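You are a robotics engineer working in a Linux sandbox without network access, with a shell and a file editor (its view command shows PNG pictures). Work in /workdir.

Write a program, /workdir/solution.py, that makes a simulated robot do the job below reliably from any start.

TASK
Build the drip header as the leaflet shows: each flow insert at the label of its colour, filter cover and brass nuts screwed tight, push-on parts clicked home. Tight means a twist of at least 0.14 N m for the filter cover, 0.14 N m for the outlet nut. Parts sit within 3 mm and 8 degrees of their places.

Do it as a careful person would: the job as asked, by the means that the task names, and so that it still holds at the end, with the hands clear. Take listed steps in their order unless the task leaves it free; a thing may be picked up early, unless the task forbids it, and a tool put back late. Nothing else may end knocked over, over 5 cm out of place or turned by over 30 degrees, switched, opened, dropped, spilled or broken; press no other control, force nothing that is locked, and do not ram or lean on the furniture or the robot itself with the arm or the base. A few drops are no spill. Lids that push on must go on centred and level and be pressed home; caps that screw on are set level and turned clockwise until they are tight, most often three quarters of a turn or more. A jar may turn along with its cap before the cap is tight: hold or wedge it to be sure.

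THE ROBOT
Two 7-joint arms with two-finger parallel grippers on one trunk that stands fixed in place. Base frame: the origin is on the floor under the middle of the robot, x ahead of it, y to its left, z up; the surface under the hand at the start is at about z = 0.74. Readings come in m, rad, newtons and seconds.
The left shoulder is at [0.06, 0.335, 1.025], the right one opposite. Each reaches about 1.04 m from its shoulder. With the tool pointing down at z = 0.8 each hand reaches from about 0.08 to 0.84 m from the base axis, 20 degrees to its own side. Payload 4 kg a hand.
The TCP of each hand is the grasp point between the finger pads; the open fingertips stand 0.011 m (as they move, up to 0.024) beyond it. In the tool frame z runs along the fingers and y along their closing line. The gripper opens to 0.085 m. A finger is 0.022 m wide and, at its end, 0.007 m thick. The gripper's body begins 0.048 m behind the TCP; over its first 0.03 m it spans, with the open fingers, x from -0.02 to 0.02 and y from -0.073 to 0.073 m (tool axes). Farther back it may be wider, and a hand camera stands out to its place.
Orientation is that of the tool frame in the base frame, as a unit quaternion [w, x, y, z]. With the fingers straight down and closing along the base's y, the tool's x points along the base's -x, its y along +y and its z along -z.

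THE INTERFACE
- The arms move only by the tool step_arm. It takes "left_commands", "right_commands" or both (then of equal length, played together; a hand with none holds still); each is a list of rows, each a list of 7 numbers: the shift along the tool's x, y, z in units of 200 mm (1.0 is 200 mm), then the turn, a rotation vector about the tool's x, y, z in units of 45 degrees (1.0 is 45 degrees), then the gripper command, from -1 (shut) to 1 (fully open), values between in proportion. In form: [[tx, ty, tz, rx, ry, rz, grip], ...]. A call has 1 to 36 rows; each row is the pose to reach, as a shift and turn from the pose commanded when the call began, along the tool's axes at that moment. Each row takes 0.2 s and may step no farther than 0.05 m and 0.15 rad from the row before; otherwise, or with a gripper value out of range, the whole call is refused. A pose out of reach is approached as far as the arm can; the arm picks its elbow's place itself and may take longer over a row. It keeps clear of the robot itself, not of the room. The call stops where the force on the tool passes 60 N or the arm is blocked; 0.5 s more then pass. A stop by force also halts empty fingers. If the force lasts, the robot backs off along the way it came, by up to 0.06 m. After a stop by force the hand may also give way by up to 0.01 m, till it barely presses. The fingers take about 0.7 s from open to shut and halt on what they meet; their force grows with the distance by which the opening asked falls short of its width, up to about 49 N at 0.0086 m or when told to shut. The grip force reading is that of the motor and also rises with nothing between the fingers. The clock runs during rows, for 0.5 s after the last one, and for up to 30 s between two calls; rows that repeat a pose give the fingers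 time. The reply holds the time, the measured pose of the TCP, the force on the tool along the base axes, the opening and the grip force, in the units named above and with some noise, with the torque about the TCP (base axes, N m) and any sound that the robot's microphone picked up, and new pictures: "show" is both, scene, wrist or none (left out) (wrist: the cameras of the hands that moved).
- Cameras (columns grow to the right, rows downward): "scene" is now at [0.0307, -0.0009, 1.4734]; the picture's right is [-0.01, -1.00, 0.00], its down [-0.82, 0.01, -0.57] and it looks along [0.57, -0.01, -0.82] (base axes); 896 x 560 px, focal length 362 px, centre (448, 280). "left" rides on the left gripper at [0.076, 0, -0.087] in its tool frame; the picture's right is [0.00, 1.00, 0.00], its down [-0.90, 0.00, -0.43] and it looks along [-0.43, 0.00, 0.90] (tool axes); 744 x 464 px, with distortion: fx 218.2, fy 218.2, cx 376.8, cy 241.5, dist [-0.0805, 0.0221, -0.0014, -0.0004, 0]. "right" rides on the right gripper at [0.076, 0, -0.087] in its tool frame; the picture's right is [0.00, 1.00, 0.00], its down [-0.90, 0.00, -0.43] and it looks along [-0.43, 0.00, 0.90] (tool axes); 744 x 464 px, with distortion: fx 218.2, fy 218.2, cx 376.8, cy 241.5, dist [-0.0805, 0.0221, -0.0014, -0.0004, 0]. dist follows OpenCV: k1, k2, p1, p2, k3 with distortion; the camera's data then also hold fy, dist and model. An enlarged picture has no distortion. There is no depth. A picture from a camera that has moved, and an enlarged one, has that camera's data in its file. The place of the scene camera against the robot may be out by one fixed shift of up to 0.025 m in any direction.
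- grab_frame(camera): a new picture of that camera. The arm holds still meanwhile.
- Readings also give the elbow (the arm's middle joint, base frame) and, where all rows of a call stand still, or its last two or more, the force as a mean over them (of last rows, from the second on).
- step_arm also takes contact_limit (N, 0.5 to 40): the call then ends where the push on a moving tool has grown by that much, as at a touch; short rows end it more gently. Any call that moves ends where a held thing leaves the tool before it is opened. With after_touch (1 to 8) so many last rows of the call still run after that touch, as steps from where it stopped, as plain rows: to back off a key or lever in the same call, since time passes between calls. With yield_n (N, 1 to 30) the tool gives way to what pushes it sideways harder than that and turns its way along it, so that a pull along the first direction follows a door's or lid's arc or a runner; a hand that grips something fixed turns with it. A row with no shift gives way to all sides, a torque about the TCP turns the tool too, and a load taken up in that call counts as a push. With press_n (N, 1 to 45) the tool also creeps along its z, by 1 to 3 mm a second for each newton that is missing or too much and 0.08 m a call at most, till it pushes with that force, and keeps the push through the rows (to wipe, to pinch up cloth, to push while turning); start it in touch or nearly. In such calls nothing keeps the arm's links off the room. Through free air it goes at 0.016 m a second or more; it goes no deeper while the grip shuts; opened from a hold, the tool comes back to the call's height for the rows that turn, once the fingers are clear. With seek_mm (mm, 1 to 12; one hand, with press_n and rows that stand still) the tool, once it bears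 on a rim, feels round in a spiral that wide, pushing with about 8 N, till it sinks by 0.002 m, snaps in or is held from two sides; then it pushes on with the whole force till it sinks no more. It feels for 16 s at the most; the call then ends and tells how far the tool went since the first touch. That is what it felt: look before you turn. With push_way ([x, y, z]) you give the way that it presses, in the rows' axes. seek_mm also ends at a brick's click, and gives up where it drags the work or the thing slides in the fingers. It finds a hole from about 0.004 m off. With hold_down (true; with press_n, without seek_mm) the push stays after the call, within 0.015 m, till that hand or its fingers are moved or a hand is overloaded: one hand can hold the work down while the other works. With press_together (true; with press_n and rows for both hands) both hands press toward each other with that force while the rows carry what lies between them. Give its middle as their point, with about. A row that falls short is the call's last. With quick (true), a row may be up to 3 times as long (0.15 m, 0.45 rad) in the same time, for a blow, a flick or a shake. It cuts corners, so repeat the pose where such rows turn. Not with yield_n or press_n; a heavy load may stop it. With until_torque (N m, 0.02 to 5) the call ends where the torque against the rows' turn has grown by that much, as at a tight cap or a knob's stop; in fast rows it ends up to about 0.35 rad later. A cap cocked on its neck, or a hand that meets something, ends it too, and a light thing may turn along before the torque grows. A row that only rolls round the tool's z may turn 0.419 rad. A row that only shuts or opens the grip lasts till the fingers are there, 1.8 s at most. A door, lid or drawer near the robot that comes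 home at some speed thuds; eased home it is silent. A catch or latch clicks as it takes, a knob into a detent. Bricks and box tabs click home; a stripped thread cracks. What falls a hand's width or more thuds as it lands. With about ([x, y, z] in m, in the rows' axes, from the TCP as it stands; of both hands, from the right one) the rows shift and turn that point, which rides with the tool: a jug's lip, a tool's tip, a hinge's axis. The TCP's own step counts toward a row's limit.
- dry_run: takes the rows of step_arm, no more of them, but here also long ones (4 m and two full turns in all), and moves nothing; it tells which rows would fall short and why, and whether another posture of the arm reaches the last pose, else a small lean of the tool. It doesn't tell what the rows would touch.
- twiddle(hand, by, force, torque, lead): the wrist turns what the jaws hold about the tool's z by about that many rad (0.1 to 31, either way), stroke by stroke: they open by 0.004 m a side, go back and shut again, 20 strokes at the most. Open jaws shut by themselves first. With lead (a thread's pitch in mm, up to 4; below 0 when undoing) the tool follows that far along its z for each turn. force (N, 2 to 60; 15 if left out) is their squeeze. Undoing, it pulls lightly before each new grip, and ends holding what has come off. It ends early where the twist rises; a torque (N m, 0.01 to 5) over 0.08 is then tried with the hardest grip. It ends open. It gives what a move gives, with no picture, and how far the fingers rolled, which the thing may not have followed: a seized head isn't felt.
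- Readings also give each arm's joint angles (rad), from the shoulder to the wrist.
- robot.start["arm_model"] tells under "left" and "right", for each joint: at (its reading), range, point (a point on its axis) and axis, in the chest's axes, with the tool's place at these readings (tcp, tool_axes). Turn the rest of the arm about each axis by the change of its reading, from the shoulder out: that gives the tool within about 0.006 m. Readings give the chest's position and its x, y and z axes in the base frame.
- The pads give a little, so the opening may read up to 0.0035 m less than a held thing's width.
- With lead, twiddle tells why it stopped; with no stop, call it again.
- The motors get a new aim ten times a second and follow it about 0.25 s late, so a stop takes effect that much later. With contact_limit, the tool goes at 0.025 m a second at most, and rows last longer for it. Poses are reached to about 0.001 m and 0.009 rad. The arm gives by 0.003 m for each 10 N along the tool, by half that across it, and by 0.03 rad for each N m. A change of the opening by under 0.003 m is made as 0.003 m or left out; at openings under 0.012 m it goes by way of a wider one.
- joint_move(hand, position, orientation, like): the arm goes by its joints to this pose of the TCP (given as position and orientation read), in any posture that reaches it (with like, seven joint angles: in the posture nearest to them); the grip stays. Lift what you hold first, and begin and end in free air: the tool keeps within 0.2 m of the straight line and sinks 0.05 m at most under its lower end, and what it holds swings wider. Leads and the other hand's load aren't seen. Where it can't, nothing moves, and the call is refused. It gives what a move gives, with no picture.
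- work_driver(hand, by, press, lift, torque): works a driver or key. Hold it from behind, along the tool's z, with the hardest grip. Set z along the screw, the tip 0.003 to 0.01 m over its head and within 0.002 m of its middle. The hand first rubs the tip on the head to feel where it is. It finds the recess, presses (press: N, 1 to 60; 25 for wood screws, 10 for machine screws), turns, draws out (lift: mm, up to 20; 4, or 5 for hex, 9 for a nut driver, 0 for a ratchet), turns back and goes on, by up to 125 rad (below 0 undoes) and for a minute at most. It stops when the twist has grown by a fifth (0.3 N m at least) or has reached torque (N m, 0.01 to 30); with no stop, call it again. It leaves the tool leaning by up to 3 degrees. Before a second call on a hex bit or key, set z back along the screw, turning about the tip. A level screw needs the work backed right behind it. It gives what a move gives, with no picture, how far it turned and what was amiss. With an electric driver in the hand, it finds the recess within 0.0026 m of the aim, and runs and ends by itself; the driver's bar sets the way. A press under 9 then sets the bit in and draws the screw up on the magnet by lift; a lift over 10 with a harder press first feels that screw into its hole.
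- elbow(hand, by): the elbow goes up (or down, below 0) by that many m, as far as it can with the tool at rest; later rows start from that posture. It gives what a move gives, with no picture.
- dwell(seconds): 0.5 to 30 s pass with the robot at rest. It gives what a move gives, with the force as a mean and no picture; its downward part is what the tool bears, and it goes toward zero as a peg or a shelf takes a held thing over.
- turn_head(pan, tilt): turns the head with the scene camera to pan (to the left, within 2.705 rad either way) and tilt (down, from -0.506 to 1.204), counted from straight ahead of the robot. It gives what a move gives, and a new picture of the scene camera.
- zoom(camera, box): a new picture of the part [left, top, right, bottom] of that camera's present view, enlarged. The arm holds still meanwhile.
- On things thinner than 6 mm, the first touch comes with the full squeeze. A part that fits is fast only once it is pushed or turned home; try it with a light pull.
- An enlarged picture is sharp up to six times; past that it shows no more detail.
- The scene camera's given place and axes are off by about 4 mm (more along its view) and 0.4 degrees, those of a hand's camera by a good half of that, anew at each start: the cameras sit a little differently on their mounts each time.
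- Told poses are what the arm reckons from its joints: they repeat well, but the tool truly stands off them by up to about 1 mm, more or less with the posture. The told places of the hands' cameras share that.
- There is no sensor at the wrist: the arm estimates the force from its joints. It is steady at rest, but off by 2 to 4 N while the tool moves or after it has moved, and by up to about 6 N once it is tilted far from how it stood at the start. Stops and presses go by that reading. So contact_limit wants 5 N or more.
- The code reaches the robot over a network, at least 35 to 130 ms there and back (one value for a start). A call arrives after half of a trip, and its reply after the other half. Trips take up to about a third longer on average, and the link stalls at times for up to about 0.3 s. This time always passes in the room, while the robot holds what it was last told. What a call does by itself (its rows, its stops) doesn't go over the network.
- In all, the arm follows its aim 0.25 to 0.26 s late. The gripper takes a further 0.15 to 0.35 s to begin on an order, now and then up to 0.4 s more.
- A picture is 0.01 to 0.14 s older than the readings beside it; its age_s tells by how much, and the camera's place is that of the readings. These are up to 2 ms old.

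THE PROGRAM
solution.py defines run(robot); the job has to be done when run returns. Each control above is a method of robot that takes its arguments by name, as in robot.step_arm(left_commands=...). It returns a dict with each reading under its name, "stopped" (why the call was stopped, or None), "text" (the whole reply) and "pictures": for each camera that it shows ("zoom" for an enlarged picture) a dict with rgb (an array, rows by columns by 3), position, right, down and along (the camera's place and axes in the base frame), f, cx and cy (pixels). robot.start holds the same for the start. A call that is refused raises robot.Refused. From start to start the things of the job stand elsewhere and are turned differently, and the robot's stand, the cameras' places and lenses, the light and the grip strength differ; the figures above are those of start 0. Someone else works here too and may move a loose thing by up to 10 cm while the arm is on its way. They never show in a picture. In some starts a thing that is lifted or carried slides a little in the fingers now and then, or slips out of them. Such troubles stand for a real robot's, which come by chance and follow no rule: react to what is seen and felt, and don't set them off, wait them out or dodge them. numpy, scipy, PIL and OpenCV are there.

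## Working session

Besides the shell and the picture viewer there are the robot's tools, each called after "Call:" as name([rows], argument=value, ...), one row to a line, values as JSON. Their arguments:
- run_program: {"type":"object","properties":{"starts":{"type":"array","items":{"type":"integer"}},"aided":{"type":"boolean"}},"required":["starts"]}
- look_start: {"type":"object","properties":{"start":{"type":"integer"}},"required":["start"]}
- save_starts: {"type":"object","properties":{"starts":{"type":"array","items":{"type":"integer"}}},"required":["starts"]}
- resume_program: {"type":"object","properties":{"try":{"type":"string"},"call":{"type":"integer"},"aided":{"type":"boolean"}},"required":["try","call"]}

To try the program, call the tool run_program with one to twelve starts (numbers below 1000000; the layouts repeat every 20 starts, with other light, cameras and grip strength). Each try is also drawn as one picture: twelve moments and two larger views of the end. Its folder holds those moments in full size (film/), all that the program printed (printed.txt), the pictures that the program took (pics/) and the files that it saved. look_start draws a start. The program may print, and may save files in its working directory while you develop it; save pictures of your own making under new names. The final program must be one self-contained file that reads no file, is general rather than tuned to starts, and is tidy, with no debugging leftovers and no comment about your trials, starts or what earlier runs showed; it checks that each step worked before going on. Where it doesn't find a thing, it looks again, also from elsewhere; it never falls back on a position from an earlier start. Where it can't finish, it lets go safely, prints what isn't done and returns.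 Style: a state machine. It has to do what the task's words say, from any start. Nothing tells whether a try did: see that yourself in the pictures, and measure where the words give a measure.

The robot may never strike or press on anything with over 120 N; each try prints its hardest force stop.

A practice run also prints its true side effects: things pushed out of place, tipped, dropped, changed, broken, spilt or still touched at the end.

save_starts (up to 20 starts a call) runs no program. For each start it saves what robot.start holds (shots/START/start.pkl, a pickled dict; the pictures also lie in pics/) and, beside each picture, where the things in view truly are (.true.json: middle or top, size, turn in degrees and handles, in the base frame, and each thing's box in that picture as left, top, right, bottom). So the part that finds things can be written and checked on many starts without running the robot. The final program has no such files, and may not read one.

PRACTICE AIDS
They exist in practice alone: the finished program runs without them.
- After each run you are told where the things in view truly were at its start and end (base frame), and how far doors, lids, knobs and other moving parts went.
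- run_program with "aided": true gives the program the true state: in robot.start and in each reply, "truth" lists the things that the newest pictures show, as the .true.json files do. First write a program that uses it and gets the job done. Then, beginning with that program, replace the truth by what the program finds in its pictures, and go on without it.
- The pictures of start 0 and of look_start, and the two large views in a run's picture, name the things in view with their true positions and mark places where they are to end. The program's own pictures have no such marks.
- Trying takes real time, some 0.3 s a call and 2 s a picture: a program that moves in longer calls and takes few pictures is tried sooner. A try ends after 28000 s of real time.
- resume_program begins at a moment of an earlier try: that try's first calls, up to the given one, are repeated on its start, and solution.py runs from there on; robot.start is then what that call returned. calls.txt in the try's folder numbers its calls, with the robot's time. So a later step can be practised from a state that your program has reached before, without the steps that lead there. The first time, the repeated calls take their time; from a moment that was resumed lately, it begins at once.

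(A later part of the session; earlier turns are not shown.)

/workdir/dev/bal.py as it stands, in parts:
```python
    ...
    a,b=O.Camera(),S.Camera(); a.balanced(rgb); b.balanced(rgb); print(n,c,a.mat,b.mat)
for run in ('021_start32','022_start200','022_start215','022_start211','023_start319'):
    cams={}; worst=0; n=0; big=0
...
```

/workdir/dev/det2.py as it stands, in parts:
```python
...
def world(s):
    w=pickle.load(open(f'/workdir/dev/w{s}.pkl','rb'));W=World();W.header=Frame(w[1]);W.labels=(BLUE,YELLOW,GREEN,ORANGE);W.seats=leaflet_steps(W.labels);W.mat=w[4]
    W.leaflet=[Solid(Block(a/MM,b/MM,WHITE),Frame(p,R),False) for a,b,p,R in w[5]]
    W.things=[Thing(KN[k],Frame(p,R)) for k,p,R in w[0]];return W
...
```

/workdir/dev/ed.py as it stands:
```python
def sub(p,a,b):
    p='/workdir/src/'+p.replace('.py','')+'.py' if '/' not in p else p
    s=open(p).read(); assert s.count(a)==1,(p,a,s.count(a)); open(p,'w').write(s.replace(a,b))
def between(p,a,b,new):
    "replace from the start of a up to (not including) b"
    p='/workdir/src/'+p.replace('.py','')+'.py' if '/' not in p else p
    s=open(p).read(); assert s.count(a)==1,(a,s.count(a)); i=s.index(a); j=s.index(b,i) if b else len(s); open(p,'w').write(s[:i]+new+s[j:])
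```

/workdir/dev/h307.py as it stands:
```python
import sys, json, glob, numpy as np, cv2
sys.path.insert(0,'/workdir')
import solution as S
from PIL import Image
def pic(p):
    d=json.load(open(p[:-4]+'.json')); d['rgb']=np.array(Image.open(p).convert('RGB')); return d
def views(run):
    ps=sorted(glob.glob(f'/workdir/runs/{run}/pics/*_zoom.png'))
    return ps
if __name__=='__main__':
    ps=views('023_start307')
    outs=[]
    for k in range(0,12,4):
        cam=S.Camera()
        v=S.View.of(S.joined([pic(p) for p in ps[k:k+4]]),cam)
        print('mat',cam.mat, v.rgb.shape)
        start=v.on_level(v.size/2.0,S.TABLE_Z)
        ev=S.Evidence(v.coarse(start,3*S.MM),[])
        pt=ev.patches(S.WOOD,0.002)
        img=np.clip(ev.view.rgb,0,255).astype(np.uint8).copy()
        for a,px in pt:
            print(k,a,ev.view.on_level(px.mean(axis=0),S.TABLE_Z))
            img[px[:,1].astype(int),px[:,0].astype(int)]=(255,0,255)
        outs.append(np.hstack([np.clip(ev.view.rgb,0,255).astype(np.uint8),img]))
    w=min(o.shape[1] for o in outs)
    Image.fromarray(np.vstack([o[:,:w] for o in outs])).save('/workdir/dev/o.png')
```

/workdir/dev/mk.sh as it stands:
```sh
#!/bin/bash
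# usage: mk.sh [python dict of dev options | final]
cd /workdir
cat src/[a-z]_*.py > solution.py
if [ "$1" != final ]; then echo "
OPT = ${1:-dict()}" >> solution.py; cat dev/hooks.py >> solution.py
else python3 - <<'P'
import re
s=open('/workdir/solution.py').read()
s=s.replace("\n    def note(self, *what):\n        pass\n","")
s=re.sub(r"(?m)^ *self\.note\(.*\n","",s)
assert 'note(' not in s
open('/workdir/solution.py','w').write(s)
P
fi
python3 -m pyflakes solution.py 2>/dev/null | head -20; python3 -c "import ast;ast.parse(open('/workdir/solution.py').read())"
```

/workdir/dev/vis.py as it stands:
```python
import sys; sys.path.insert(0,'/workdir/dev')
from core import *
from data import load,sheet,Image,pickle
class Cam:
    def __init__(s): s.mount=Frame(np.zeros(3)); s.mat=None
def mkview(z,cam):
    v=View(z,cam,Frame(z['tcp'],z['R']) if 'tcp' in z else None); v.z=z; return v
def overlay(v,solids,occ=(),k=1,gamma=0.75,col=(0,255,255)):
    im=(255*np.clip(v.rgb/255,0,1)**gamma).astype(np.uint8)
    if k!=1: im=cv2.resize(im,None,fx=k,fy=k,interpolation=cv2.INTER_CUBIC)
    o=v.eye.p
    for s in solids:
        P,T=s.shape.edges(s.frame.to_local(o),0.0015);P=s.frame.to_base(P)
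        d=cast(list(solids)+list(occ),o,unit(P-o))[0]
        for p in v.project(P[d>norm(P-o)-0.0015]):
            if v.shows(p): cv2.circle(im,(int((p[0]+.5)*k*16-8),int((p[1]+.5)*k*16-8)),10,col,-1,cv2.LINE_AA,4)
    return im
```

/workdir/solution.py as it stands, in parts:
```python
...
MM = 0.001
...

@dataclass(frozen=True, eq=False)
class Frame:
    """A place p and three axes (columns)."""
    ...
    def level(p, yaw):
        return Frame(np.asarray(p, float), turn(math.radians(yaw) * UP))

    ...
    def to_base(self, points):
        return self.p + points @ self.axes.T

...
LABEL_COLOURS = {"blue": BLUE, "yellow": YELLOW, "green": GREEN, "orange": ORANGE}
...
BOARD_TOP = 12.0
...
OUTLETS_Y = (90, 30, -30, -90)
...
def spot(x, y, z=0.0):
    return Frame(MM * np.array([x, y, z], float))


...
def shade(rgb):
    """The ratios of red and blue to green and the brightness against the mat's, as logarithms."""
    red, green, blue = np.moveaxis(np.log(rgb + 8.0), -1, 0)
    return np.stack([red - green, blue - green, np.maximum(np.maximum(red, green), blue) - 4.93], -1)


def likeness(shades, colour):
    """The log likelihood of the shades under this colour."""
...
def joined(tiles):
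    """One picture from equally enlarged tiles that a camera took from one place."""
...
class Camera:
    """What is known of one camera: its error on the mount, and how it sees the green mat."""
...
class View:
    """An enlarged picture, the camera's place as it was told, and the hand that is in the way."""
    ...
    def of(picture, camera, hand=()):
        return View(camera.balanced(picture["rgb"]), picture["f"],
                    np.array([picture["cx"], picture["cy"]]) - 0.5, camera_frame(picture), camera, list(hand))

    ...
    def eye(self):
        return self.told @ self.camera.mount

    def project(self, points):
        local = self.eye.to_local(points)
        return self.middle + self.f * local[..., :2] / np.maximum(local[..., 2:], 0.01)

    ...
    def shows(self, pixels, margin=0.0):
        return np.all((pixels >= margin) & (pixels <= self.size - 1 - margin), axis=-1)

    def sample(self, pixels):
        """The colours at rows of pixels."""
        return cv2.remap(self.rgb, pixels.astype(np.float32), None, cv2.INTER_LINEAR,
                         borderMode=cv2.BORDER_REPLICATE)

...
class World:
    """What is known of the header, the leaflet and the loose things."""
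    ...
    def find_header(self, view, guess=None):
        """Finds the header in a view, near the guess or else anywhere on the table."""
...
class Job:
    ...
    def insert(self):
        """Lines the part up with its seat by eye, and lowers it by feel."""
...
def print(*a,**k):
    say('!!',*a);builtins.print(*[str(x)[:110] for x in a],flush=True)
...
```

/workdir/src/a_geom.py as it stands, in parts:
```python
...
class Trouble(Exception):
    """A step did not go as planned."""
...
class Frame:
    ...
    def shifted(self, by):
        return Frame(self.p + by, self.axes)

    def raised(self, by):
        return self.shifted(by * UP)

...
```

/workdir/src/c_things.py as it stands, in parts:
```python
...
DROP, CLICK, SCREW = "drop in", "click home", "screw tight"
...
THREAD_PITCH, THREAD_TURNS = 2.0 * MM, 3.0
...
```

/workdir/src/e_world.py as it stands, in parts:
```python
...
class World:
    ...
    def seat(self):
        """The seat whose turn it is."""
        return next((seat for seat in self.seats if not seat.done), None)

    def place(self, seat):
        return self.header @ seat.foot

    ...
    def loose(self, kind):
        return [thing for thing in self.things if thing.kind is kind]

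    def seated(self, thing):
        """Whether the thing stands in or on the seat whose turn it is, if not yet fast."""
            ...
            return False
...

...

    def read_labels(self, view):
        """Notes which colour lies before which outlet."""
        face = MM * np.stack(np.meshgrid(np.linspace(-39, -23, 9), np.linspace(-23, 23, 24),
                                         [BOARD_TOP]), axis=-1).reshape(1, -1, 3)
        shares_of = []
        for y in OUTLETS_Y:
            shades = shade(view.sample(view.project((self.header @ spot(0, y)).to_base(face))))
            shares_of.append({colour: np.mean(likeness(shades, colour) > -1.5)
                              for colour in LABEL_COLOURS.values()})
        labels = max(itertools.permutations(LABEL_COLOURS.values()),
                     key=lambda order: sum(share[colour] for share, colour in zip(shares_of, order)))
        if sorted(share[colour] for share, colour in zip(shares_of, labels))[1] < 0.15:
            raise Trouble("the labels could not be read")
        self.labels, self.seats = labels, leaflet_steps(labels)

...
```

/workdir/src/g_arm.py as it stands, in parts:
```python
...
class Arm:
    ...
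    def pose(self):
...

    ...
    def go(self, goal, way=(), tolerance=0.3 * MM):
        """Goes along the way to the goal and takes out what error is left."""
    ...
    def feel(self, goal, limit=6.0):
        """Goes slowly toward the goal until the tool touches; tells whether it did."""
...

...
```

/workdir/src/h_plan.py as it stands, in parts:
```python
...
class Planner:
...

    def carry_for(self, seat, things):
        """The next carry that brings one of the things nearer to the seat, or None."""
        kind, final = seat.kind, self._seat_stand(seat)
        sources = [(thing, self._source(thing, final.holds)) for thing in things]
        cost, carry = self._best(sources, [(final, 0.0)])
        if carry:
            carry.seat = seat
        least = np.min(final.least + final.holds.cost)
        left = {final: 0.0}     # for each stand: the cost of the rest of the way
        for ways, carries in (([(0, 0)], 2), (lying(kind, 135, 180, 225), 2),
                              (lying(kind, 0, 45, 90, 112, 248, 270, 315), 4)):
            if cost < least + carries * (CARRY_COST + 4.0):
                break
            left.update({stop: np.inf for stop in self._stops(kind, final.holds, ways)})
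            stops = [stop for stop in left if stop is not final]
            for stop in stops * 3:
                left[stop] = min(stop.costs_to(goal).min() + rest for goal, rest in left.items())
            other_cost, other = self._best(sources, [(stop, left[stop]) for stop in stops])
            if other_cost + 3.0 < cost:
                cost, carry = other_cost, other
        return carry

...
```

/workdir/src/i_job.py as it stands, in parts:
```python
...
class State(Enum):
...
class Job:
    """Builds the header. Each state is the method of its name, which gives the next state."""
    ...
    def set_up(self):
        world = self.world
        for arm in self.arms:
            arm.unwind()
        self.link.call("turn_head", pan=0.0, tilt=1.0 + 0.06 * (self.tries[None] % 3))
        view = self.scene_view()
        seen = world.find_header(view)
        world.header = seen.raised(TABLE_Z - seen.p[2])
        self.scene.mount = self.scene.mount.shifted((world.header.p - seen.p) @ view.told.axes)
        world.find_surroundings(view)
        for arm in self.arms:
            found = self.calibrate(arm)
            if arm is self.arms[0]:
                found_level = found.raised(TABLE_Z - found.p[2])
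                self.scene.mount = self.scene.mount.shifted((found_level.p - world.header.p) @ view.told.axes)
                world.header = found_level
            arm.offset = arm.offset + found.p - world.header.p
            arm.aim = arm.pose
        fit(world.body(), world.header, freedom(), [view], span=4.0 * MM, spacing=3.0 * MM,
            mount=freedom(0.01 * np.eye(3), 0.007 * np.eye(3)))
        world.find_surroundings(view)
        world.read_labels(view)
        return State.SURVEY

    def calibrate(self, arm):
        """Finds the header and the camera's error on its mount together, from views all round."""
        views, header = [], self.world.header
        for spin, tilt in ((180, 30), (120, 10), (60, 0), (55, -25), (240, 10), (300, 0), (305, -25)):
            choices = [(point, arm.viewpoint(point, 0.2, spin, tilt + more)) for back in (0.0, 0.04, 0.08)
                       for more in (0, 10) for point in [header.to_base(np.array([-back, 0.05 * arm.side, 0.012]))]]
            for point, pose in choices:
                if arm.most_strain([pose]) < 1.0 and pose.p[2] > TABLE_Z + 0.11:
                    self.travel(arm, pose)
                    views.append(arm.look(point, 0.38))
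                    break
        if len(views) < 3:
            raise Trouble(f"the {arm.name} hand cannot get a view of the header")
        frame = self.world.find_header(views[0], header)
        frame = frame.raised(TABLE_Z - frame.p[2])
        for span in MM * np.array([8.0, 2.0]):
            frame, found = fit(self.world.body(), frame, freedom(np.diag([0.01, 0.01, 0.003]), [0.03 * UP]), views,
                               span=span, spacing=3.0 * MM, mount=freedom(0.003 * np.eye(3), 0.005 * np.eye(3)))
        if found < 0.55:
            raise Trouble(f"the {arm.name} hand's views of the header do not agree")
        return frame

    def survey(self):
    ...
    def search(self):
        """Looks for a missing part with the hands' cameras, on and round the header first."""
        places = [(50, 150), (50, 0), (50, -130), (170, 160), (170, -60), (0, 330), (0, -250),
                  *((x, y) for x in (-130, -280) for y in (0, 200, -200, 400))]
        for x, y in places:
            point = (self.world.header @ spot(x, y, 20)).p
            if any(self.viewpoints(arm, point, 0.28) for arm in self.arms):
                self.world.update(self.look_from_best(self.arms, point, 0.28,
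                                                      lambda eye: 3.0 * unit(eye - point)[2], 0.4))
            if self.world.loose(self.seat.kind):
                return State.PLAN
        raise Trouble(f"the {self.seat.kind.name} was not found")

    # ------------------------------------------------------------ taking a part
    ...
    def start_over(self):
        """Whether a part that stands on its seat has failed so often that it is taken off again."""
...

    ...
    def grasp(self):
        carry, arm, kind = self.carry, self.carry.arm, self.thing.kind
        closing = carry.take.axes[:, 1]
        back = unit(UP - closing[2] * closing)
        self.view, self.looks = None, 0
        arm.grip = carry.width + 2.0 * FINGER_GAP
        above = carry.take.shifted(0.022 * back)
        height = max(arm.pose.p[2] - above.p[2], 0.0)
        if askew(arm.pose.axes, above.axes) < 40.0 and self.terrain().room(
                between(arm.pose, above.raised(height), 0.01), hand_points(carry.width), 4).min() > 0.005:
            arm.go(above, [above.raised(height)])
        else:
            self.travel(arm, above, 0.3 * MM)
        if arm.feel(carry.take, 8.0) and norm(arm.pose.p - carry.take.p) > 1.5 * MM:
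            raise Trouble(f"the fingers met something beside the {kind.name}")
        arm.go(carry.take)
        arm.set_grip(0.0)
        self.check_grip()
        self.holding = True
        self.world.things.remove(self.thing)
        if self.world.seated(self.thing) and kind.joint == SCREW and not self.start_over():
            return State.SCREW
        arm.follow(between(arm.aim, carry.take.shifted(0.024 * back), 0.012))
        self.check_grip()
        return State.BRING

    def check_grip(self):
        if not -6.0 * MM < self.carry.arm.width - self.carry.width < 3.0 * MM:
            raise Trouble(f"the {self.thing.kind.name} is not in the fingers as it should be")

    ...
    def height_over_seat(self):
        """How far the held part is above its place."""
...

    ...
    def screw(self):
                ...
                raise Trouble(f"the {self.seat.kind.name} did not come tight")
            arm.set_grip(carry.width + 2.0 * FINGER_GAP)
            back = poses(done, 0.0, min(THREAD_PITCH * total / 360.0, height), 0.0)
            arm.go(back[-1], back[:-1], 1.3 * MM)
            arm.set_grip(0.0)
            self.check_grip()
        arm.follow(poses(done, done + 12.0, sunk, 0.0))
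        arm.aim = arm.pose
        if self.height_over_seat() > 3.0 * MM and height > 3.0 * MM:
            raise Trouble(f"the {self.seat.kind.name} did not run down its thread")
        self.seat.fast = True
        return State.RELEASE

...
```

```bash
cd /workdir && grep -n '!!' runs/030_start441/log.txt; n=$(grep -n '!!' runs/030_start441/log.txt | sed -n 2p | cut -d: -f1); m=$(grep -n '!!' runs/030_start441/log.txt | sed -n 4p | cut -d: -f1); sed -n "$((n-32)),$((m+14))p" runs/030_start441/log.txt | cut -c1-210
```

```text
37:[176 328s] !! GRASP: the part slipped out of the left hand
62:[266 534s] !! SCREW: the filter cover did not run down its thread
68:[288 583s] !! BRING: the left arm was stopped: stopped in row 32 (left hand): the arm was blocked; the commanded pose is now the measured one
87:[315 643s] !! SCREW: the left arm did not reach its pose
99:[318 646s] !! RECOVER: the left arm did not reach its pose
110:[320 648s] !! RECOVER: the left arm did not reach its pose
196:[616 1149s] !! BRING: the part slipped out of the right hand
346:[1115 2140s] !! The drip header is built.
347:[1115 2140s] !! END real 2303 cpu 200 troubles 5
[161 288s]   press 20.0 [0. 0. 0.] [-3.6  1.5 19.7] z 856.0 
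[162 291s]   heard snap
[162 291s]   press 27.0 [-0.62  0.17  0.  ] [-8.9  3.5 27.7] z 855.1 
[166 298s]   seat [ 0.05 -0.33 -0.02] 0.59
[166 298s]   inspect #13 dz -0.2 f1.00
[168 311s]   update #14 17 -> 17
[168 311s] GRASP filter cover left lean 92  looks 1 (0.392,0.178,0.780) q51 t37 r-30 s0.94 -> (0.424,-0.016,0.808) q215 t-55 r0 s0.68 mat 
[176 328s] !! GRASP: the part slipped out of the left hand
[176 328s] RECOVER
[180 336s] SURVEY
[184 336s]   update #15 16 -> 17 new ['filter cover[397. 141. 765.]l91']
[186 355s]   update #16 17 -> 17
[186 355s] GRASP filter cover left lean 92  looks 1 (0.389,0.175,0.780) q51 t37 r-30 s0.92 -> (0.424,-0.016,0.808) q215 t-55 r0 s0.68 mat 
[198 379s]   held #17 [ 1.78 -0.54  0.  ] 0.6deg f0.47 w48.4 
[203 385s]   down 0.84
[208 400s]   update #18 17 -> 17
[208 400s] GRASP filter cover left lean 0  looks 1 (0.408,-0.029,0.808) q61 t0 r0 s0.86 -> (0.721,0.170,0.860) q299 t0 r0 s0.83 seat 240.0
[225 432s]   held #19 [-1.76 -0.67  0.03] 2.5deg f0.69 w48.8 
[225 432s]   seat [ 0.79  0.21 -0.04] 0.75
[230 437s]   held #20 [ 0.04 -0.33  0.  ] -0.5deg f0.47 w48.8 
[230 437s]   seat [ 0.59  0.18 -0.16] 0.69
[235 443s]   touch 8.55
[236 448s]   stroke 0.0 150.38 None [-0.22, 0.34, 0.04] [4.7, -3.0, 2.0] 7.95
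[237 451s]   stroke 0.0 240.18 None [0.09, 0.3, 0.09] [4.2, -3.3, 2.6] 7.35
[243 468s]   stroke 240.18 150.28 None [-0.39, 0.18, 0.11] [6.5, 1.5, 1.2] 6.45
[244 471s]   stroke 240.18 240.39 None [0.0, -0.36, -0.06] [3.2, -0.9, -0.1] 6.05
[249 487s]   stroke 480.57 150.02 None [-0.14, -0.1, -0.08] [3.9, 0.7, 0.4] 5.65
[250 490s]   stroke 480.57 240.03 None [-0.3, 0.14, -0.16] [4.5, -0.4, 2.4] 4.95
[255 506s]   stroke 720.6 150.28 None [-0.21, 0.26, 0.04] [5.4, 0.0, 3.7] 4.55
[256 509s]   stroke 720.6 239.92 None [-0.59, 0.1, 0.13] [2.0, 0.2, 3.9] 3.95
[261 525s]   stroke 960.52 122.46 stopped in row 18 (l [-0.06, -0.06, -0.15] [0.7, 1.1, 2.7] 3.15
[265 533s]   stroke 1082.98 2.78 stopped in row 2 (le [0.05, 0.26, -0.24] [1.1, -1.6, 1.2] 4.35
[266 534s] !! SCREW: the filter cover did not run down its thread
[266 534s] RECOVER
[270 546s] SURVEY
[274 546s]   update #21 17 -> 17
[276 560s]   update #22 17 -> 17
[276 560s] GRASP filter cover left lean 0  looks 1 (0.721,0.170,0.858) q119 t0 r0 s0.63 -> (0.721,0.170,0.860) q299 t0 r0 s0.83 seat 240.0
[288 583s] !! BRING: the left arm was stopped: stopped in row 32 (left hand): the arm was blocked; the commanded pose is now the measured one
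[288 583s] RECOVER
[292 594s] SURVEY
[296 594s]   update #23 17 -> 17
[298 608s]   update #24 17 -> 17
[300 611s]   update #25 17 -> 17
[302 618s]   update #26 17 -> 17
[304 624s]   update #27 17 -> 17
[304 624s] GRASP filter cover left lean 0  looks 4 (0.721,0.170,0.860) q74 t0 r0 s0.72 -> (0.721,0.170,0.860) q299 t0 r0 s0.83 seat 240.0
[315 643s]   REACH .25, -0.22, 0.02]
right_gripper_width: 0.0851
right_grip_force: 0.1
right_joint angles: [-0.84, 0.086, -0.311, 1.862, 0.026, 1.192, 1.735]
right_elbow: [0.079, -0.3589, 1.4442]
left joints allow a turn about the tool's z of: [0.0, -6.109]
chest position: [-0.0001, -0.0001, 1.0247]
chest axes: [[1.0, 0.0, 0.0], [0.0, 1.0, 0.0001], [0.0, -0.0001, 1.0]]
head pan, tilt: [-0.002, 0.998]
stops so far: 1
[315 643s] !! SCREW: the left arm did not reach its pose
[315 643s] RECOVER
[318 646s]   REACH torque: [-0.28, -0.26, 0.01]
right_gripper_width: 0.0851
right_grip_force: 0.0
right_joint angles: [-0.84, 0.086, -0.311, 1.862, 0.026, 1.192, 1.735]
right_elbow: [0.079, -0.3589, 1.4442]
left joints allow a turn about the tool's z of: [0.0, -6.109]
chest position: [-0.0001, 0.0, 1.0247]
chest axes: [[1.0, 0.0, 0.0], [0.0, 1.0, 0.0], [0.0, 0.0, 1.0]]
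head pan, tilt: [-0.002, 0.998]
stops so far: 1
[318 646s] !! RECOVER: the left arm did not reach its pose
[320 648s]   REACH torque: [-0.27, -0.24, 0.02]
right_gripper_width: 0.0851
```

```bash
cd /workdir && export OMP_NUM_THREADS=1 OPENBLAS_NUM_THREADS=1 && n=$(grep -n '!!' runs/030_start307/log.txt | sed -n 1p | cut -d: -f1); sed -n "$((n-6)),$((n+8))p" runs/030_start307/log.txt | cut -c1-230; head -8 runs/030_start307/log.txt | cut -c1-700; sed -n 111,128p runs/030_start441/log.txt | grep '^\[' | cut -c1-200; cat > dev/lab.py <<'E'
import sys, glob, os, numpy as np
sys.path.insert(0,'/workdir'); sys.path.insert(0,'/workdir/dev')
import final_023 as O
exec(open('/workdir/solution.py').read().split('\nOPT = ')[0].replace('@dataclass','@dataclass'),globals())
from h307 import pic
for run,hx,hy in (('030_start503',.624,-.015),('030_start412',.724,-.115),('021_start32',.724,-.115),('030_start457',.674,-.015)):
    ps=sorted(glob.glob(f'/workdir/runs/{run}/pics/*_zoom.png'),key=lambda p:int(os.path.basename(p).split('_')[0]))
    vs=[View.of(joined([pic(p) for p in ps[:4]]),Camera())]+[View.of(pic(p),Camera()) for p in ps[4:18]]
    w=World(); s=w.find_header(vs[0]); 
    face = MM * np.stack(np.meshgrid(np.linspace(-39, -23, 9), np.linspace(-23, 23, 24),[BOARD_TOP]), axis=-1).reshape(1, -1, 3)
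    print(run)
    for k,v in enumerate(vs):
        if k and v.eye.p[2]>1.4: continue
        H=s if k==0 else Frame.level([hx,hy,.74],0)
        M=np.array([[np.mean((likeness(shade(v.sample(px)),c)>-1.5)&v.shows(px)) for c in LABEL_COLOURS.values()] for y in OUTLETS_Y for px in [v.project((H@spot(0,y)).to_base(face))]])
        if k in (0,1,2,5,8,9,12): print(' ',k,np.round(np.diag(M),2),'off',np.round((M-np.diag(np.diag(M))).max(),2))
E
python3 dev/lab.py
```

```text
[543 1007s]   update #46 8 -> 8 missing ['yellow flow insert']
[545 1011s]   update #47 8 -> 8 missing ['yellow flow insert']
[547 1014s]   update #48 8 -> 8 missing ['yellow flow insert']
[549 1019s]   update #49 8 -> 8 missing ['yellow flow insert']
[551 1023s]   update #50 8 -> 8 missing ['yellow flow insert']
[553 1029s]   update #51 8 -> 9 new ['yellow flow insert[463. 146. 756.]l180']
[553 1029s] !! PLAN: there is no way to take the yellow flow insert
[553 1029s] RECOVER
[554 1039s] SURVEY
[558 1039s]   update #52 9 -> 8 lost ['yellow flow insert'] missing ['yellow flow insert']
[558 1039s] SEARCH
[560 1049s]   update #53 8 -> 8 missing ['yellow flow insert']
[562 1053s]   update #54 8 -> 8 missing ['yellow flow insert']
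[564 1056s]   update #55 8 -> 8 missing ['yellow flow insert']
[566 1061s]   update #56 8 -> 8 missing ['yellow flow insert']
[0 0s] SET_UP
[36 81s] SURVEY
[41 89s]   update #1 0 -> 20
[44 103s]   update #2 20 -> 20
[44 103s] GRASP filter screen left lean 0  looks 1 (0.446,0.280,0.812) q131 t-10 r0 s0.79 -> (0.719,0.116,0.864) q70 t-10 r0 s0.75 seat 
[61 127s]   held #3 [-1.05 -0.24  0.01] -1.2deg f0.60 w22.1 
[61 127s]   seat [-0.04  0.05 -0.17] 0.72
[66 134s]   touch 0.9
[326 660s] SURVEY
[330 660s]   update #28 17 -> 17
[332 674s]   update #29 17 -> 17
[332 674s] GRASP filter cover left lean 0  looks 1 (0.721,0.170,0.859) q119 t0 r0 s0.64 -> (0.721,0.170,0.860) q299 t0 r0 s0.83 seat 240.0
[343 691s]   stroke 0.0 76.4 stopped in row 12 (l [-0.2, 0.25, -0.19] [0.6, -0.1, 3.1] -0.86
[347 698s]   stroke 76.4 5.14 stopped in row 3 (le [-0.03, 0.08, -0.2] [-0.4, -3.0, 1.4] -0.26
[351 704s]   stroke 81.54 16.41 stopped in row 4 (le [0.15, 0.01, -0.13] [0.7, -1.9, 2.1] -0.06
[355 709s]   stroke 97.95 3.02 stopped in row 2 (le [-0.06, 0.39, -0.22] [1.7, 0.2, 1.8] 0.14
[360 716s]   seat [-0.82 -0.16 -0.04] 0.39
[360 716s]   inspect #30 dz -0.1 f1.00
[362 723s]   update #31 16 -> 16
[362 723s] GRASP air vent left lean 85  looks 1 (0.364,0.241,0.772) q158 t-30 r-0 s0.80 -> (0.722,-0.116,0.838) q78 t55 r0 s0.81 seat 
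[379 748s]   held #32 [-0.39  0.46  0.  ] -0.2deg f0.60 w25.2 
[379 748s]   seat [-0.74 -0.41  0.05] 0.82
[384 755s]   touch -0.32
[395 781s]   top [ 0.45 -0.05  0.46] 0.0
[396 783s]   heard snap
[396 783s]   press 20.0 [0. 0. 0.] [-5.4 -0.5 19.5] z 857.9 
030_start503
  0 [0.61 0.08 0.63 0.  ] off 0.0
  1 [0.61 0.75 0.58 0.04] off 0.0
  2 [0.67 0.87 0.57 0.02] off 0.0
  5 [0.69 0.73 0.53 0.27] off 0.0
  8 [0.57 0.86 0.58 0.55] off 0.0
  9 [0.44 0.85 0.6  0.58] off 0.0
  12 [0.41 0.83 0.52 0.42] off 0.0
030_start412
  0 [0.67 0.94 0.64 0.5 ] off 0.0
  1 [0.57 0.76 0.49 0.  ] off 0.0
  2 [0.59 0.79 0.58 0.31] off 0.0
  5 [0.51 0.95 0.63 0.56] off 0.0
  8 [0.09 0.77 0.51 0.39] off 0.0
  9 [0.   0.82 0.6  0.48] off 0.0
021_start32
  0 [0.75 0.88 0.7  0.62] off 0.0
  1 [0.42 0.   0.44 0.  ] off 0.0
  2 [0.64 0.81 0.63 0.  ] off 0.1
  5 [0.53 0.85 0.64 0.69] off 0.0
  8 [0.12 0.86 0.69 0.65] off 0.0
  9 [0.01 0.85 0.61 0.55] off 0.0
030_start457
  0 [0.76 0.81 0.68 0.62] off 0.0
  1 [0.49 0.84 0.45 0.  ] off 0.0
  2 [0.57 1.   0.61 0.36] off 0.0
  5 [0.54 0.99 0.47 0.44] off 0.0
  8 [0.7  0.86 0.7  0.64] off 0.0
  9 [0.61 0.9  0.73 0.69] off 0.0
  12 [0.41 0.8  0.71 0.64] off 0.0
```

```bash
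cd /workdir && grep -n "yellow\|SEARCH\|SURVEY" runs/030_start307/log.txt | cut -c1-200 | head -50; cat dev/dbg.py | head -20
```

```text
2:[36 81s] SURVEY
59:[264 508s] SURVEY
134:[536 989s]   update #44 9 -> 8 lost ['yellow flow insert'] missing ['yellow flow insert']
135:[536 989s] SURVEY
136:[541 996s]   update #45 8 -> 8 missing ['yellow flow insert']
137:[541 996s] SEARCH
138:[543 1007s]   update #46 8 -> 8 missing ['yellow flow insert']
139:[545 1011s]   update #47 8 -> 8 missing ['yellow flow insert']
140:[547 1014s]   update #48 8 -> 8 missing ['yellow flow insert']
141:[549 1019s]   update #49 8 -> 8 missing ['yellow flow insert']
142:[551 1023s]   update #50 8 -> 8 missing ['yellow flow insert']
143:[553 1029s]   update #51 8 -> 9 new ['yellow flow insert[463. 146. 756.]l180']
144:[553 1029s] !! PLAN: there is no way to take the yellow flow insert
146:[554 1039s] SURVEY
147:[558 1039s]   update #52 9 -> 8 lost ['yellow flow insert'] missing ['yellow flow insert']
148:[558 1039s] SEARCH
149:[560 1049s]   update #53 8 -> 8 missing ['yellow flow insert']
150:[562 1053s]   update #54 8 -> 8 missing ['yellow flow insert']
151:[564 1056s]   update #55 8 -> 8 missing ['yellow flow insert']
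152:[566 1061s]   update #56 8 -> 8 missing ['yellow flow insert']
153:[568 1065s]   update #57 8 -> 8 missing ['yellow flow insert']
154:[570 1071s]   update #58 8 -> 8 missing ['yellow flow insert']
155:[572 1078s]   update #59 8 -> 8 missing ['yellow flow insert']
156:[574 1083s]   update #60 8 -> 8 missing ['yellow flow insert']
157:[576 1087s]   update #61 8 -> 9 new ['yellow flow insert[468. 150. 762.]l0']
159:[578 1090s] GRASP yellow flow insert left lean 0  looks 1 (0.468,0.150,0.790) q159 t0 r0 s0.87 -> (0.623,-0.036,0.828) q243 t0 r0 s0.64 seat 
252:[926 1780s] SURVEY
import sys,glob; sys.path.insert(0,'/workdir/dev')
from vis import *
OPT={}
exec(open('/workdir/dev/hooks.py').read());print=builtins.print
def get(run,n):
    f=glob.glob(f'/workdir/runs/{run}/d{n:03d}_*.pkl')[0];return undump(f)
def show(ims,name='o.png',w=None,cols=None):
    w=w or 620;cols=cols or (1 if len(ims)==1 else 2 if len(ims)<=4 else 3)
    ims=[cv2.resize(i,(w,int(i.shape[0]*w/i.shape[1])),interpolation=cv2.INTER_AREA) for i in ims];h=max(i.shape[0] for i in ims)
    o=np.zeros((h*((len(ims)-1)//cols+1),w*cols,3),np.uint8)
    for k,i in enumerate(ims): o[k//cols*h:k//cols*h+i.shape[0],k%cols*w:k%cols*w+w]=i
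    cv2.imwrite('/workdir/dev/'+name,o[:,:,::-1])
def pic(run,n,redo=True):
    d=get(run,n);W,T,v=d[:3]
    if isinstance(d[3],bool):
        if redo: W.update(v,d[3])
        im=overlay(v,[t.solid for t in W.things],W.fixed())
        if d[3]: im=im[130:900,100:1700].copy()
    else: im=overlay(v,[(d[4] if isinstance(d[4],Thing) else d[3]).solid],W.fixed()+v.hand)
    cv2.putText(im,f'{run} #{n}',(5,20),0,.6,(255,255,255),2);return im
```

```bash
cd /workdir && export OMP_NUM_THREADS=1 OPENBLAS_NUM_THREADS=1 && python3 dev/dbg.py 030_start307 44 51 58 61 2>&1 | tail -3; sed -n 128,134p runs/030_start307/log.txt | cut -c1-200
```

```text
[506 936s] GRASP blue flow insert right lean 0  looks 1 (0.531,-0.057,0.784) q255 t0 r0 s0.67 -> (0.623,0.024,0.828) q178 t0 r0 s0.62 seat 
[523 960s]   held #42 [-0.43  0.88  0.  ] -0.9deg f0.62 w12.7 
[523 960s]   seat [-0.57  0.05  0.04] 0.7
[528 967s]   touch 0.47
[532 976s]   seat [-0.28  0.11  0.04] 0.67
[532 976s]   inspect #43 dz -0.1 f1.00
[536 989s]   update #44 9 -> 8 lost ['yellow flow insert'] missing ['yellow flow insert']
```

View /workdir/dev/o.png

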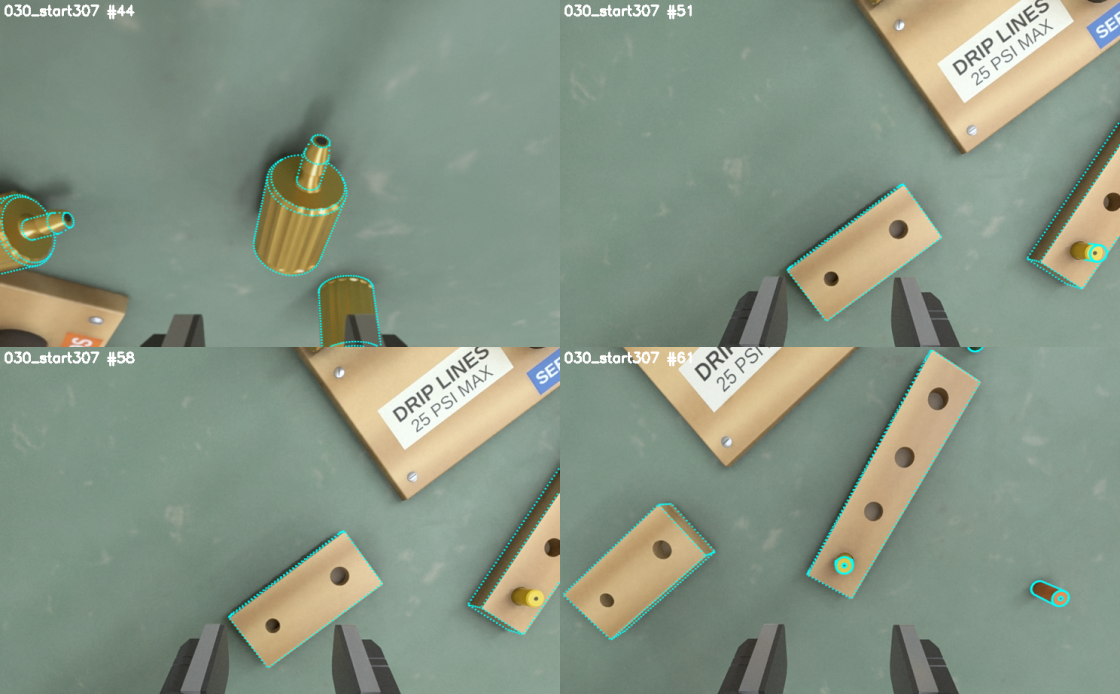

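```bash
cd /workdir && export OMP_NUM_THREADS=1 OPENBLAS_NUM_THREADS=1 && python3 - <<'E'
import sys,glob; sys.path.insert(0,'dev')
from ed import *
def F(t): 
    r=[p for p in glob.glob('/workdir/src/*.py') if t in open(p).read()]; assert len(r)==1,(t,r); return r[0]
w=F('def read_labels'); j=F('def calibrate'); p=F('def carry_for')
between(w,'    def read_labels','        labels = max(itertools','''    def read_labels(self, views):
        """Notes which colour lies before which outlet, from the view that shows each label best."""
        face = MM * np.stack(np.meshgrid(np.linspace(-39, -23, 9), np.linspace(-23, 23, 24),
                                         [BOARD_TOP]), axis=-1).reshape(1, -1, 3)

        def share_in(view, y, colour):
            pixels = view.project((self.header @ spot(0, y)).to_base(face))
            return np.mean((likeness(shade(view.sample(pixels)), colour) > -1.5) & view.shows(pixels))

        shares_of = [{colour: max(share_in(view, y, colour) for view in views)
                      for colour in LABEL_COLOURS.values()} for y in OUTLETS_Y]
''')
sub(j,'''        for arm in self.arms:
            found = self.calibrate(arm)
''','''        views = [view]
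        for arm in self.arms:
            found, close_views = self.calibrate(arm)
            views += close_views
''')
sub(j,'world.read_labels(view)','world.read_labels(views)')
sub(j,'''views of the header do not agree")
        return frame
''','''views of the header do not agree")
        return frame, views
''')
sub(j,'''from views all round."""''','''from views all round; gives those too."""''')
sub(j,'''            if self.world.loose(self.seat.kind):
                return State.PLAN
''','''            if self.world.loose(self.seat.kind):
                self.looks = 0
                return State.PLAN
''')
sub(j,'''        if self.world.seated(self.thing) and kind.joint == SCREW and not self.start_over():
            return State.SCREW
''','''        if self.world.seated(self.thing) and kind.joint == SCREW and not (self.start_over() and self.lifts()):
            return State.SCREW
''')
sub(j,'''    def check_grip(self):
''','''    def lifts(self):
        """Tries with a light pull whether the held part is free of its thread."""
        arm, take = self.carry.arm, self.carry.take
        caught = arm.feel(take.raised(0.008), 8.0)
        if caught:
            arm.go(take)
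        return not caught

    def check_grip(self):
''')
sub(j,'''        if self.height_over_seat() > 3.0 * MM and height > 3.0 * MM:
''','''        if total < 350.0 * THREAD_TURNS and min(height, self.height_over_seat()) > 3.0 * MM:
''')
sub(p,'''            carry.seat = seat
''','''            carry.seat = seat
            if kind.joint == SCREW and self.world.seated(carry.thing):     # taken where a stroke can begin
                return replace(carry, take=carry.put.shifted(carry.thing.frame.p - self.world.place(seat).p))
''')
E
grep -n "read_labels\|calibrate\|OPT" dev/hooks.py | cut -c1-170; dev/mk.sh; grep -n "" runs/030_start441/calls.txt | sed -n 262,268p
```

```text
81:    if OPT.get('resume'):
83:        link.robot.start=pickle.load(open(os.path.dirname(OPT['resume'])+'/start.pkl','rb'));CALLS[0]=int(os.path.basename(OPT['resume'])[1:5])
84:        job,name=undump(OPT['resume'],link)
88:    if OPT.get('exp'): exec(open(OPT['exp']).read(),globals())
90:    if OPT.get('until'):
92:        Job.plan=lambda self: State.FINISH if sum(s.done for s in self.world.seats)>=OPT['until'] else plan(self)
262:262 525.9 s step_arm
263:263 530.1 s step_arm
264:264 532.0 s step_arm
265:265 533.0 s step_arm
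266:266 534.0 s step_arm
267:267 534.8 s step_arm
268:268 536.2 s step_arm
```

```bash
cd /workdir && sed -n 78,96p dev/hooks.py | cut -c1-160; cat > dev/exp7.py <<'E'
_screw7=Job.screw; COUNT7=[0]
def _s7(self):
    n=COUNT7[0]; COUNT7[0]+=1
    if n==0:
        self.tries[self.seat]=1; raise Trouble('injected before screwing')
    r=_screw7(self)
    if n==1:
        self.seat.fast=False; self.tries[self.seat]=4; raise Trouble('injected after screwing')
    return r
Job.screw=_s7
_lifts7=Job.lifts
def _l7(self):
    z=self.carry.arm.pose.p[2]; f=self.carry.arm.force
    r=_lifts7(self); print('lifts',r,round((self.carry.arm.pose.p[2]-z)/MM,2),f,self.carry.arm.force); return r
Job.lifts=_l7
E
dev/mk.sh "dict(exp='/workdir/dev/exp7.py',until=4)"
```

```text
        setattr(Job,st.name.lower(),wrap_(st.name.lower(),getattr(Job,st.name.lower())))
def run(robot):
    t0=time.time()
    if OPT.get('resume'):
        link=Link(robot);link.robot=type('R',(),{'__getattr__':lambda s,k:getattr(robot,k)})()
        link.robot.start=pickle.load(open(os.path.dirname(OPT['resume'])+'/start.pkl','rb'));CALLS[0]=int(os.path.basename(OPT['resume'])[1:5])
        job,name=undump(OPT['resume'],link)
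        first=getattr(State,name.upper());Job.set_up=lambda self:first
    else: job=Job(robot)
    pickle.dump(job.link.robot.start,open('start.pkl','wb'))
    if OPT.get('exp'): exec(open(OPT['exp']).read(),globals())
    install(job)
    if OPT.get('until'):
        plan=Job.plan
        Job.plan=lambda self: State.FINISH if sum(s.done for s in self.world.seats)>=OPT['until'] else plan(self)
    try: job.run()
    except Exception: say(traceback.format_exc());print('CRASH',traceback.format_exc()[-100:])
    print('END real %.0f cpu %.0f'%(time.time()-t0,time.process_time()),'troubles',sum(job.tries.values()))
_pd=Arm.press_down
```

Call:
run_program(starts=[441,503], aided=false)

```text
start 441: the program ran to its end; ended at 621 s after 337 calls; force stops 0; side effects: none; picture: runs/031_start441/film.png
truly, at the start (base frame, m): filter screen middle [0.413, -0.043, 0.773], turned 92.0 degrees; pressure cartridge middle [0.39, 0.034, 0.758], turned 32.0 degrees; blue flow insert middle [0.462, 0.028, 0.756], turned -163.0 degrees; yellow flow insert middle [0.584, 0.252, 0.756], turned -70.0 degrees; green flow insert middle [0.488, -0.023, 0.756], turned 117.0 degrees; orange flow insert middle [0.538, 0.191, 0.762], turned -87.0 degrees; filter cover middle [0.403, 0.145, 0.763], turned -147.0 degrees; cartridge cap middle [0.461, 0.293, 0.757], turned -131.0 degrees; pressure gauge middle [0.588, 0.437, 0.76], turned -171.0 degrees; air vent middle [0.371, 0.264, 0.751], turned 148.0 degrees; valve handwheel middle [0.35, -0.093, 0.748], turned -37.0 degrees; valve handwheel middle [0.557, 0.003, 0.748], turned -34.0 degrees; valve handwheel middle [0.67, -0.323, 0.748], turned -170.0 degrees; valve handwheel middle [0.499, -0.137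, 0.748], turned -102.0 degrees; outlet nut middle [0.562, -0.114, 0.754], turned 31.0 degrees; outlet nut middle [0.505, -0.216, 0.754], turned 56.0 degrees
truly, at the end (base frame, m): filter screen middle [0.722, 0.17, 0.825], turned 47.0 degrees; pressure cartridge middle [0.722, 0.109, 0.808], turned 17.0 degrees; blue flow insert middle [0.462, 0.028, 0.756], turned -163.0 degrees; yellow flow insert middle [0.584, 0.252, 0.756], turned -70.0 degrees; green flow insert middle [0.488, -0.023, 0.756], turned 117.0 degrees; orange flow insert middle [0.538, 0.191, 0.762], turned -87.0 degrees; filter cover middle [0.722, 0.17, 0.828], turned 177.0 degrees; cartridge cap middle [0.722, 0.11, 0.811], turned 151.0 degrees; pressure gauge middle [0.588, 0.437, 0.76], turned -171.0 degrees; air vent middle [0.371, 0.264, 0.751], turned 148.0 degrees; valve handwheel middle [0.35, -0.093, 0.748], turned -37.0 degrees; valve handwheel middle [0.557, 0.003, 0.748], turned -34.0 degrees; valve handwheel middle [0.67, -0.323, 0.748], turned -170.0 degrees; valve handwheel middle [0.499, -0.137, 0.748], turned -102.0 degrees; outlet nut middle [0.562, -0.114, 0.754], turned 31.0 degrees; outlet nut middle [0.505, -0.216, 0.754], turned 56.0 degrees
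SCREW: injected before screwing
lifts True 8.0 [ 1.   1.2 -1.1] [ 0.4  0.2 -0.4]
SCREW: injected after screwing
lifts False 0.0 [ 2.9 -0.1  0.8] [4.1 1.5 2.5]
Not done: air vent (click home), pressure gauge (click home), handwheel (click home), handwheel (click home), 
END real 507 cpu 55 troubles 5

start 503: the program ran to its end; ended at 578 s after 316 calls; force stops 0; side effects: none; picture: runs/031_start503/film.png
truly, at the start (base frame, m): filter screen middle [0.393, 0.222, 0.773], turned -132.0 degrees; pressure cartridge middle [0.417, -0.014, 0.758], turned -87.0 degrees; blue flow insert middle [0.456, 0.092, 0.756], turned -40.0 degrees; yellow flow insert middle [0.485, 0.295, 0.756], turned -84.0 degrees; green flow insert middle [0.376, 0.05, 0.756], turned -170.0 degrees; orange flow insert middle [0.462, 0.215, 0.756], turned -108.0 degrees; filter cover middle [0.313, 0.221, 0.763], turned 76.0 degrees; cartridge cap middle [0.661, 0.254, 0.757], turned -158.0 degrees; pressure gauge middle [0.693, 0.329, 0.76], turned -20.0 degrees; air vent middle [0.406, 0.355, 0.751], turned 162.0 degrees; valve handwheel middle [0.471, -0.138, 0.748], turned -74.0 degrees; valve handwheel middle [0.548, -0.081, 0.748], turned -63.0 degrees; valve handwheel middle [0.675, -0.198, 0.748], turned 68.0 degrees; valve handwheel middle [0.349, -0.087, 0.748], turned 84.0 degrees; outlet nut middle [0.494, -0.015, 0.754], turned 48.0 degrees; outlet nut middle [0.532, -0.146, 0.768], turned -104.0 degrees
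truly, at the end (base frame, m): filter screen middle [0.722, 0.17, 0.825], turned -27.0 degrees; pressure cartridge middle [0.722, 0.11, 0.808], turned 169.0 degrees; blue flow insert middle [0.456, 0.092, 0.756], turned -40.0 degrees; yellow flow insert middle [0.485, 0.295, 0.756], turned -84.0 degrees; green flow insert middle [0.376, 0.05, 0.756], turned -170.0 degrees; orange flow insert middle [0.462, 0.215, 0.756], turned -108.0 degrees; filter cover middle [0.722, 0.17, 0.828], turned 151.0 degrees; cartridge cap middle [0.722, 0.11, 0.811], turned 151.0 degrees; pressure gauge middle [0.693, 0.329, 0.76], turned -20.0 degrees; air vent middle [0.406, 0.355, 0.751], turned 162.0 degrees; valve handwheel middle [0.471, -0.138, 0.748], turned -74.0 degrees; valve handwheel middle [0.548, -0.081, 0.748], turned -63.0 degrees; valve handwheel middle [0.675, -0.198, 0.748], turned 68.0 degrees; valve handwheel middle [0.349, -0.087, 0.748], turned 84.0 degrees; outlet nut middle [0.494, -0.015, 0.754], turned 48.0 degrees; outlet nut middle [0.532, -0.146, 0.768], turned -104.0 degrees
SCREW: injected before screwing
lifts True 7.6 [ 2.7 -3.2  1.5] [-1.8 -1.3  3.8]
SCREW: injected after screwing
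lifts False 0.0 [-0.5 -2.   2.9] [ 6.1 -5.1  2.3]
Not done: air vent (click home), pressure gauge (click home), handwheel (click home), handwheel (click home), 
END real 464 cpu 56 troubles 5
```

```bash
cd /workdir && dev/mk.sh final && grep -n "OPT\|self.note\|open(\|pickle" solution.py; awk 'length>120' solution.py | wc -l; tail -4 solution.py; cp solution.py dev/final_032.py; md5sum solution.py
```

```text
0


def run(robot):
    Job(robot).run()
b81b14f47cfb9adeb346c0942ba5b44f  solution.py
```

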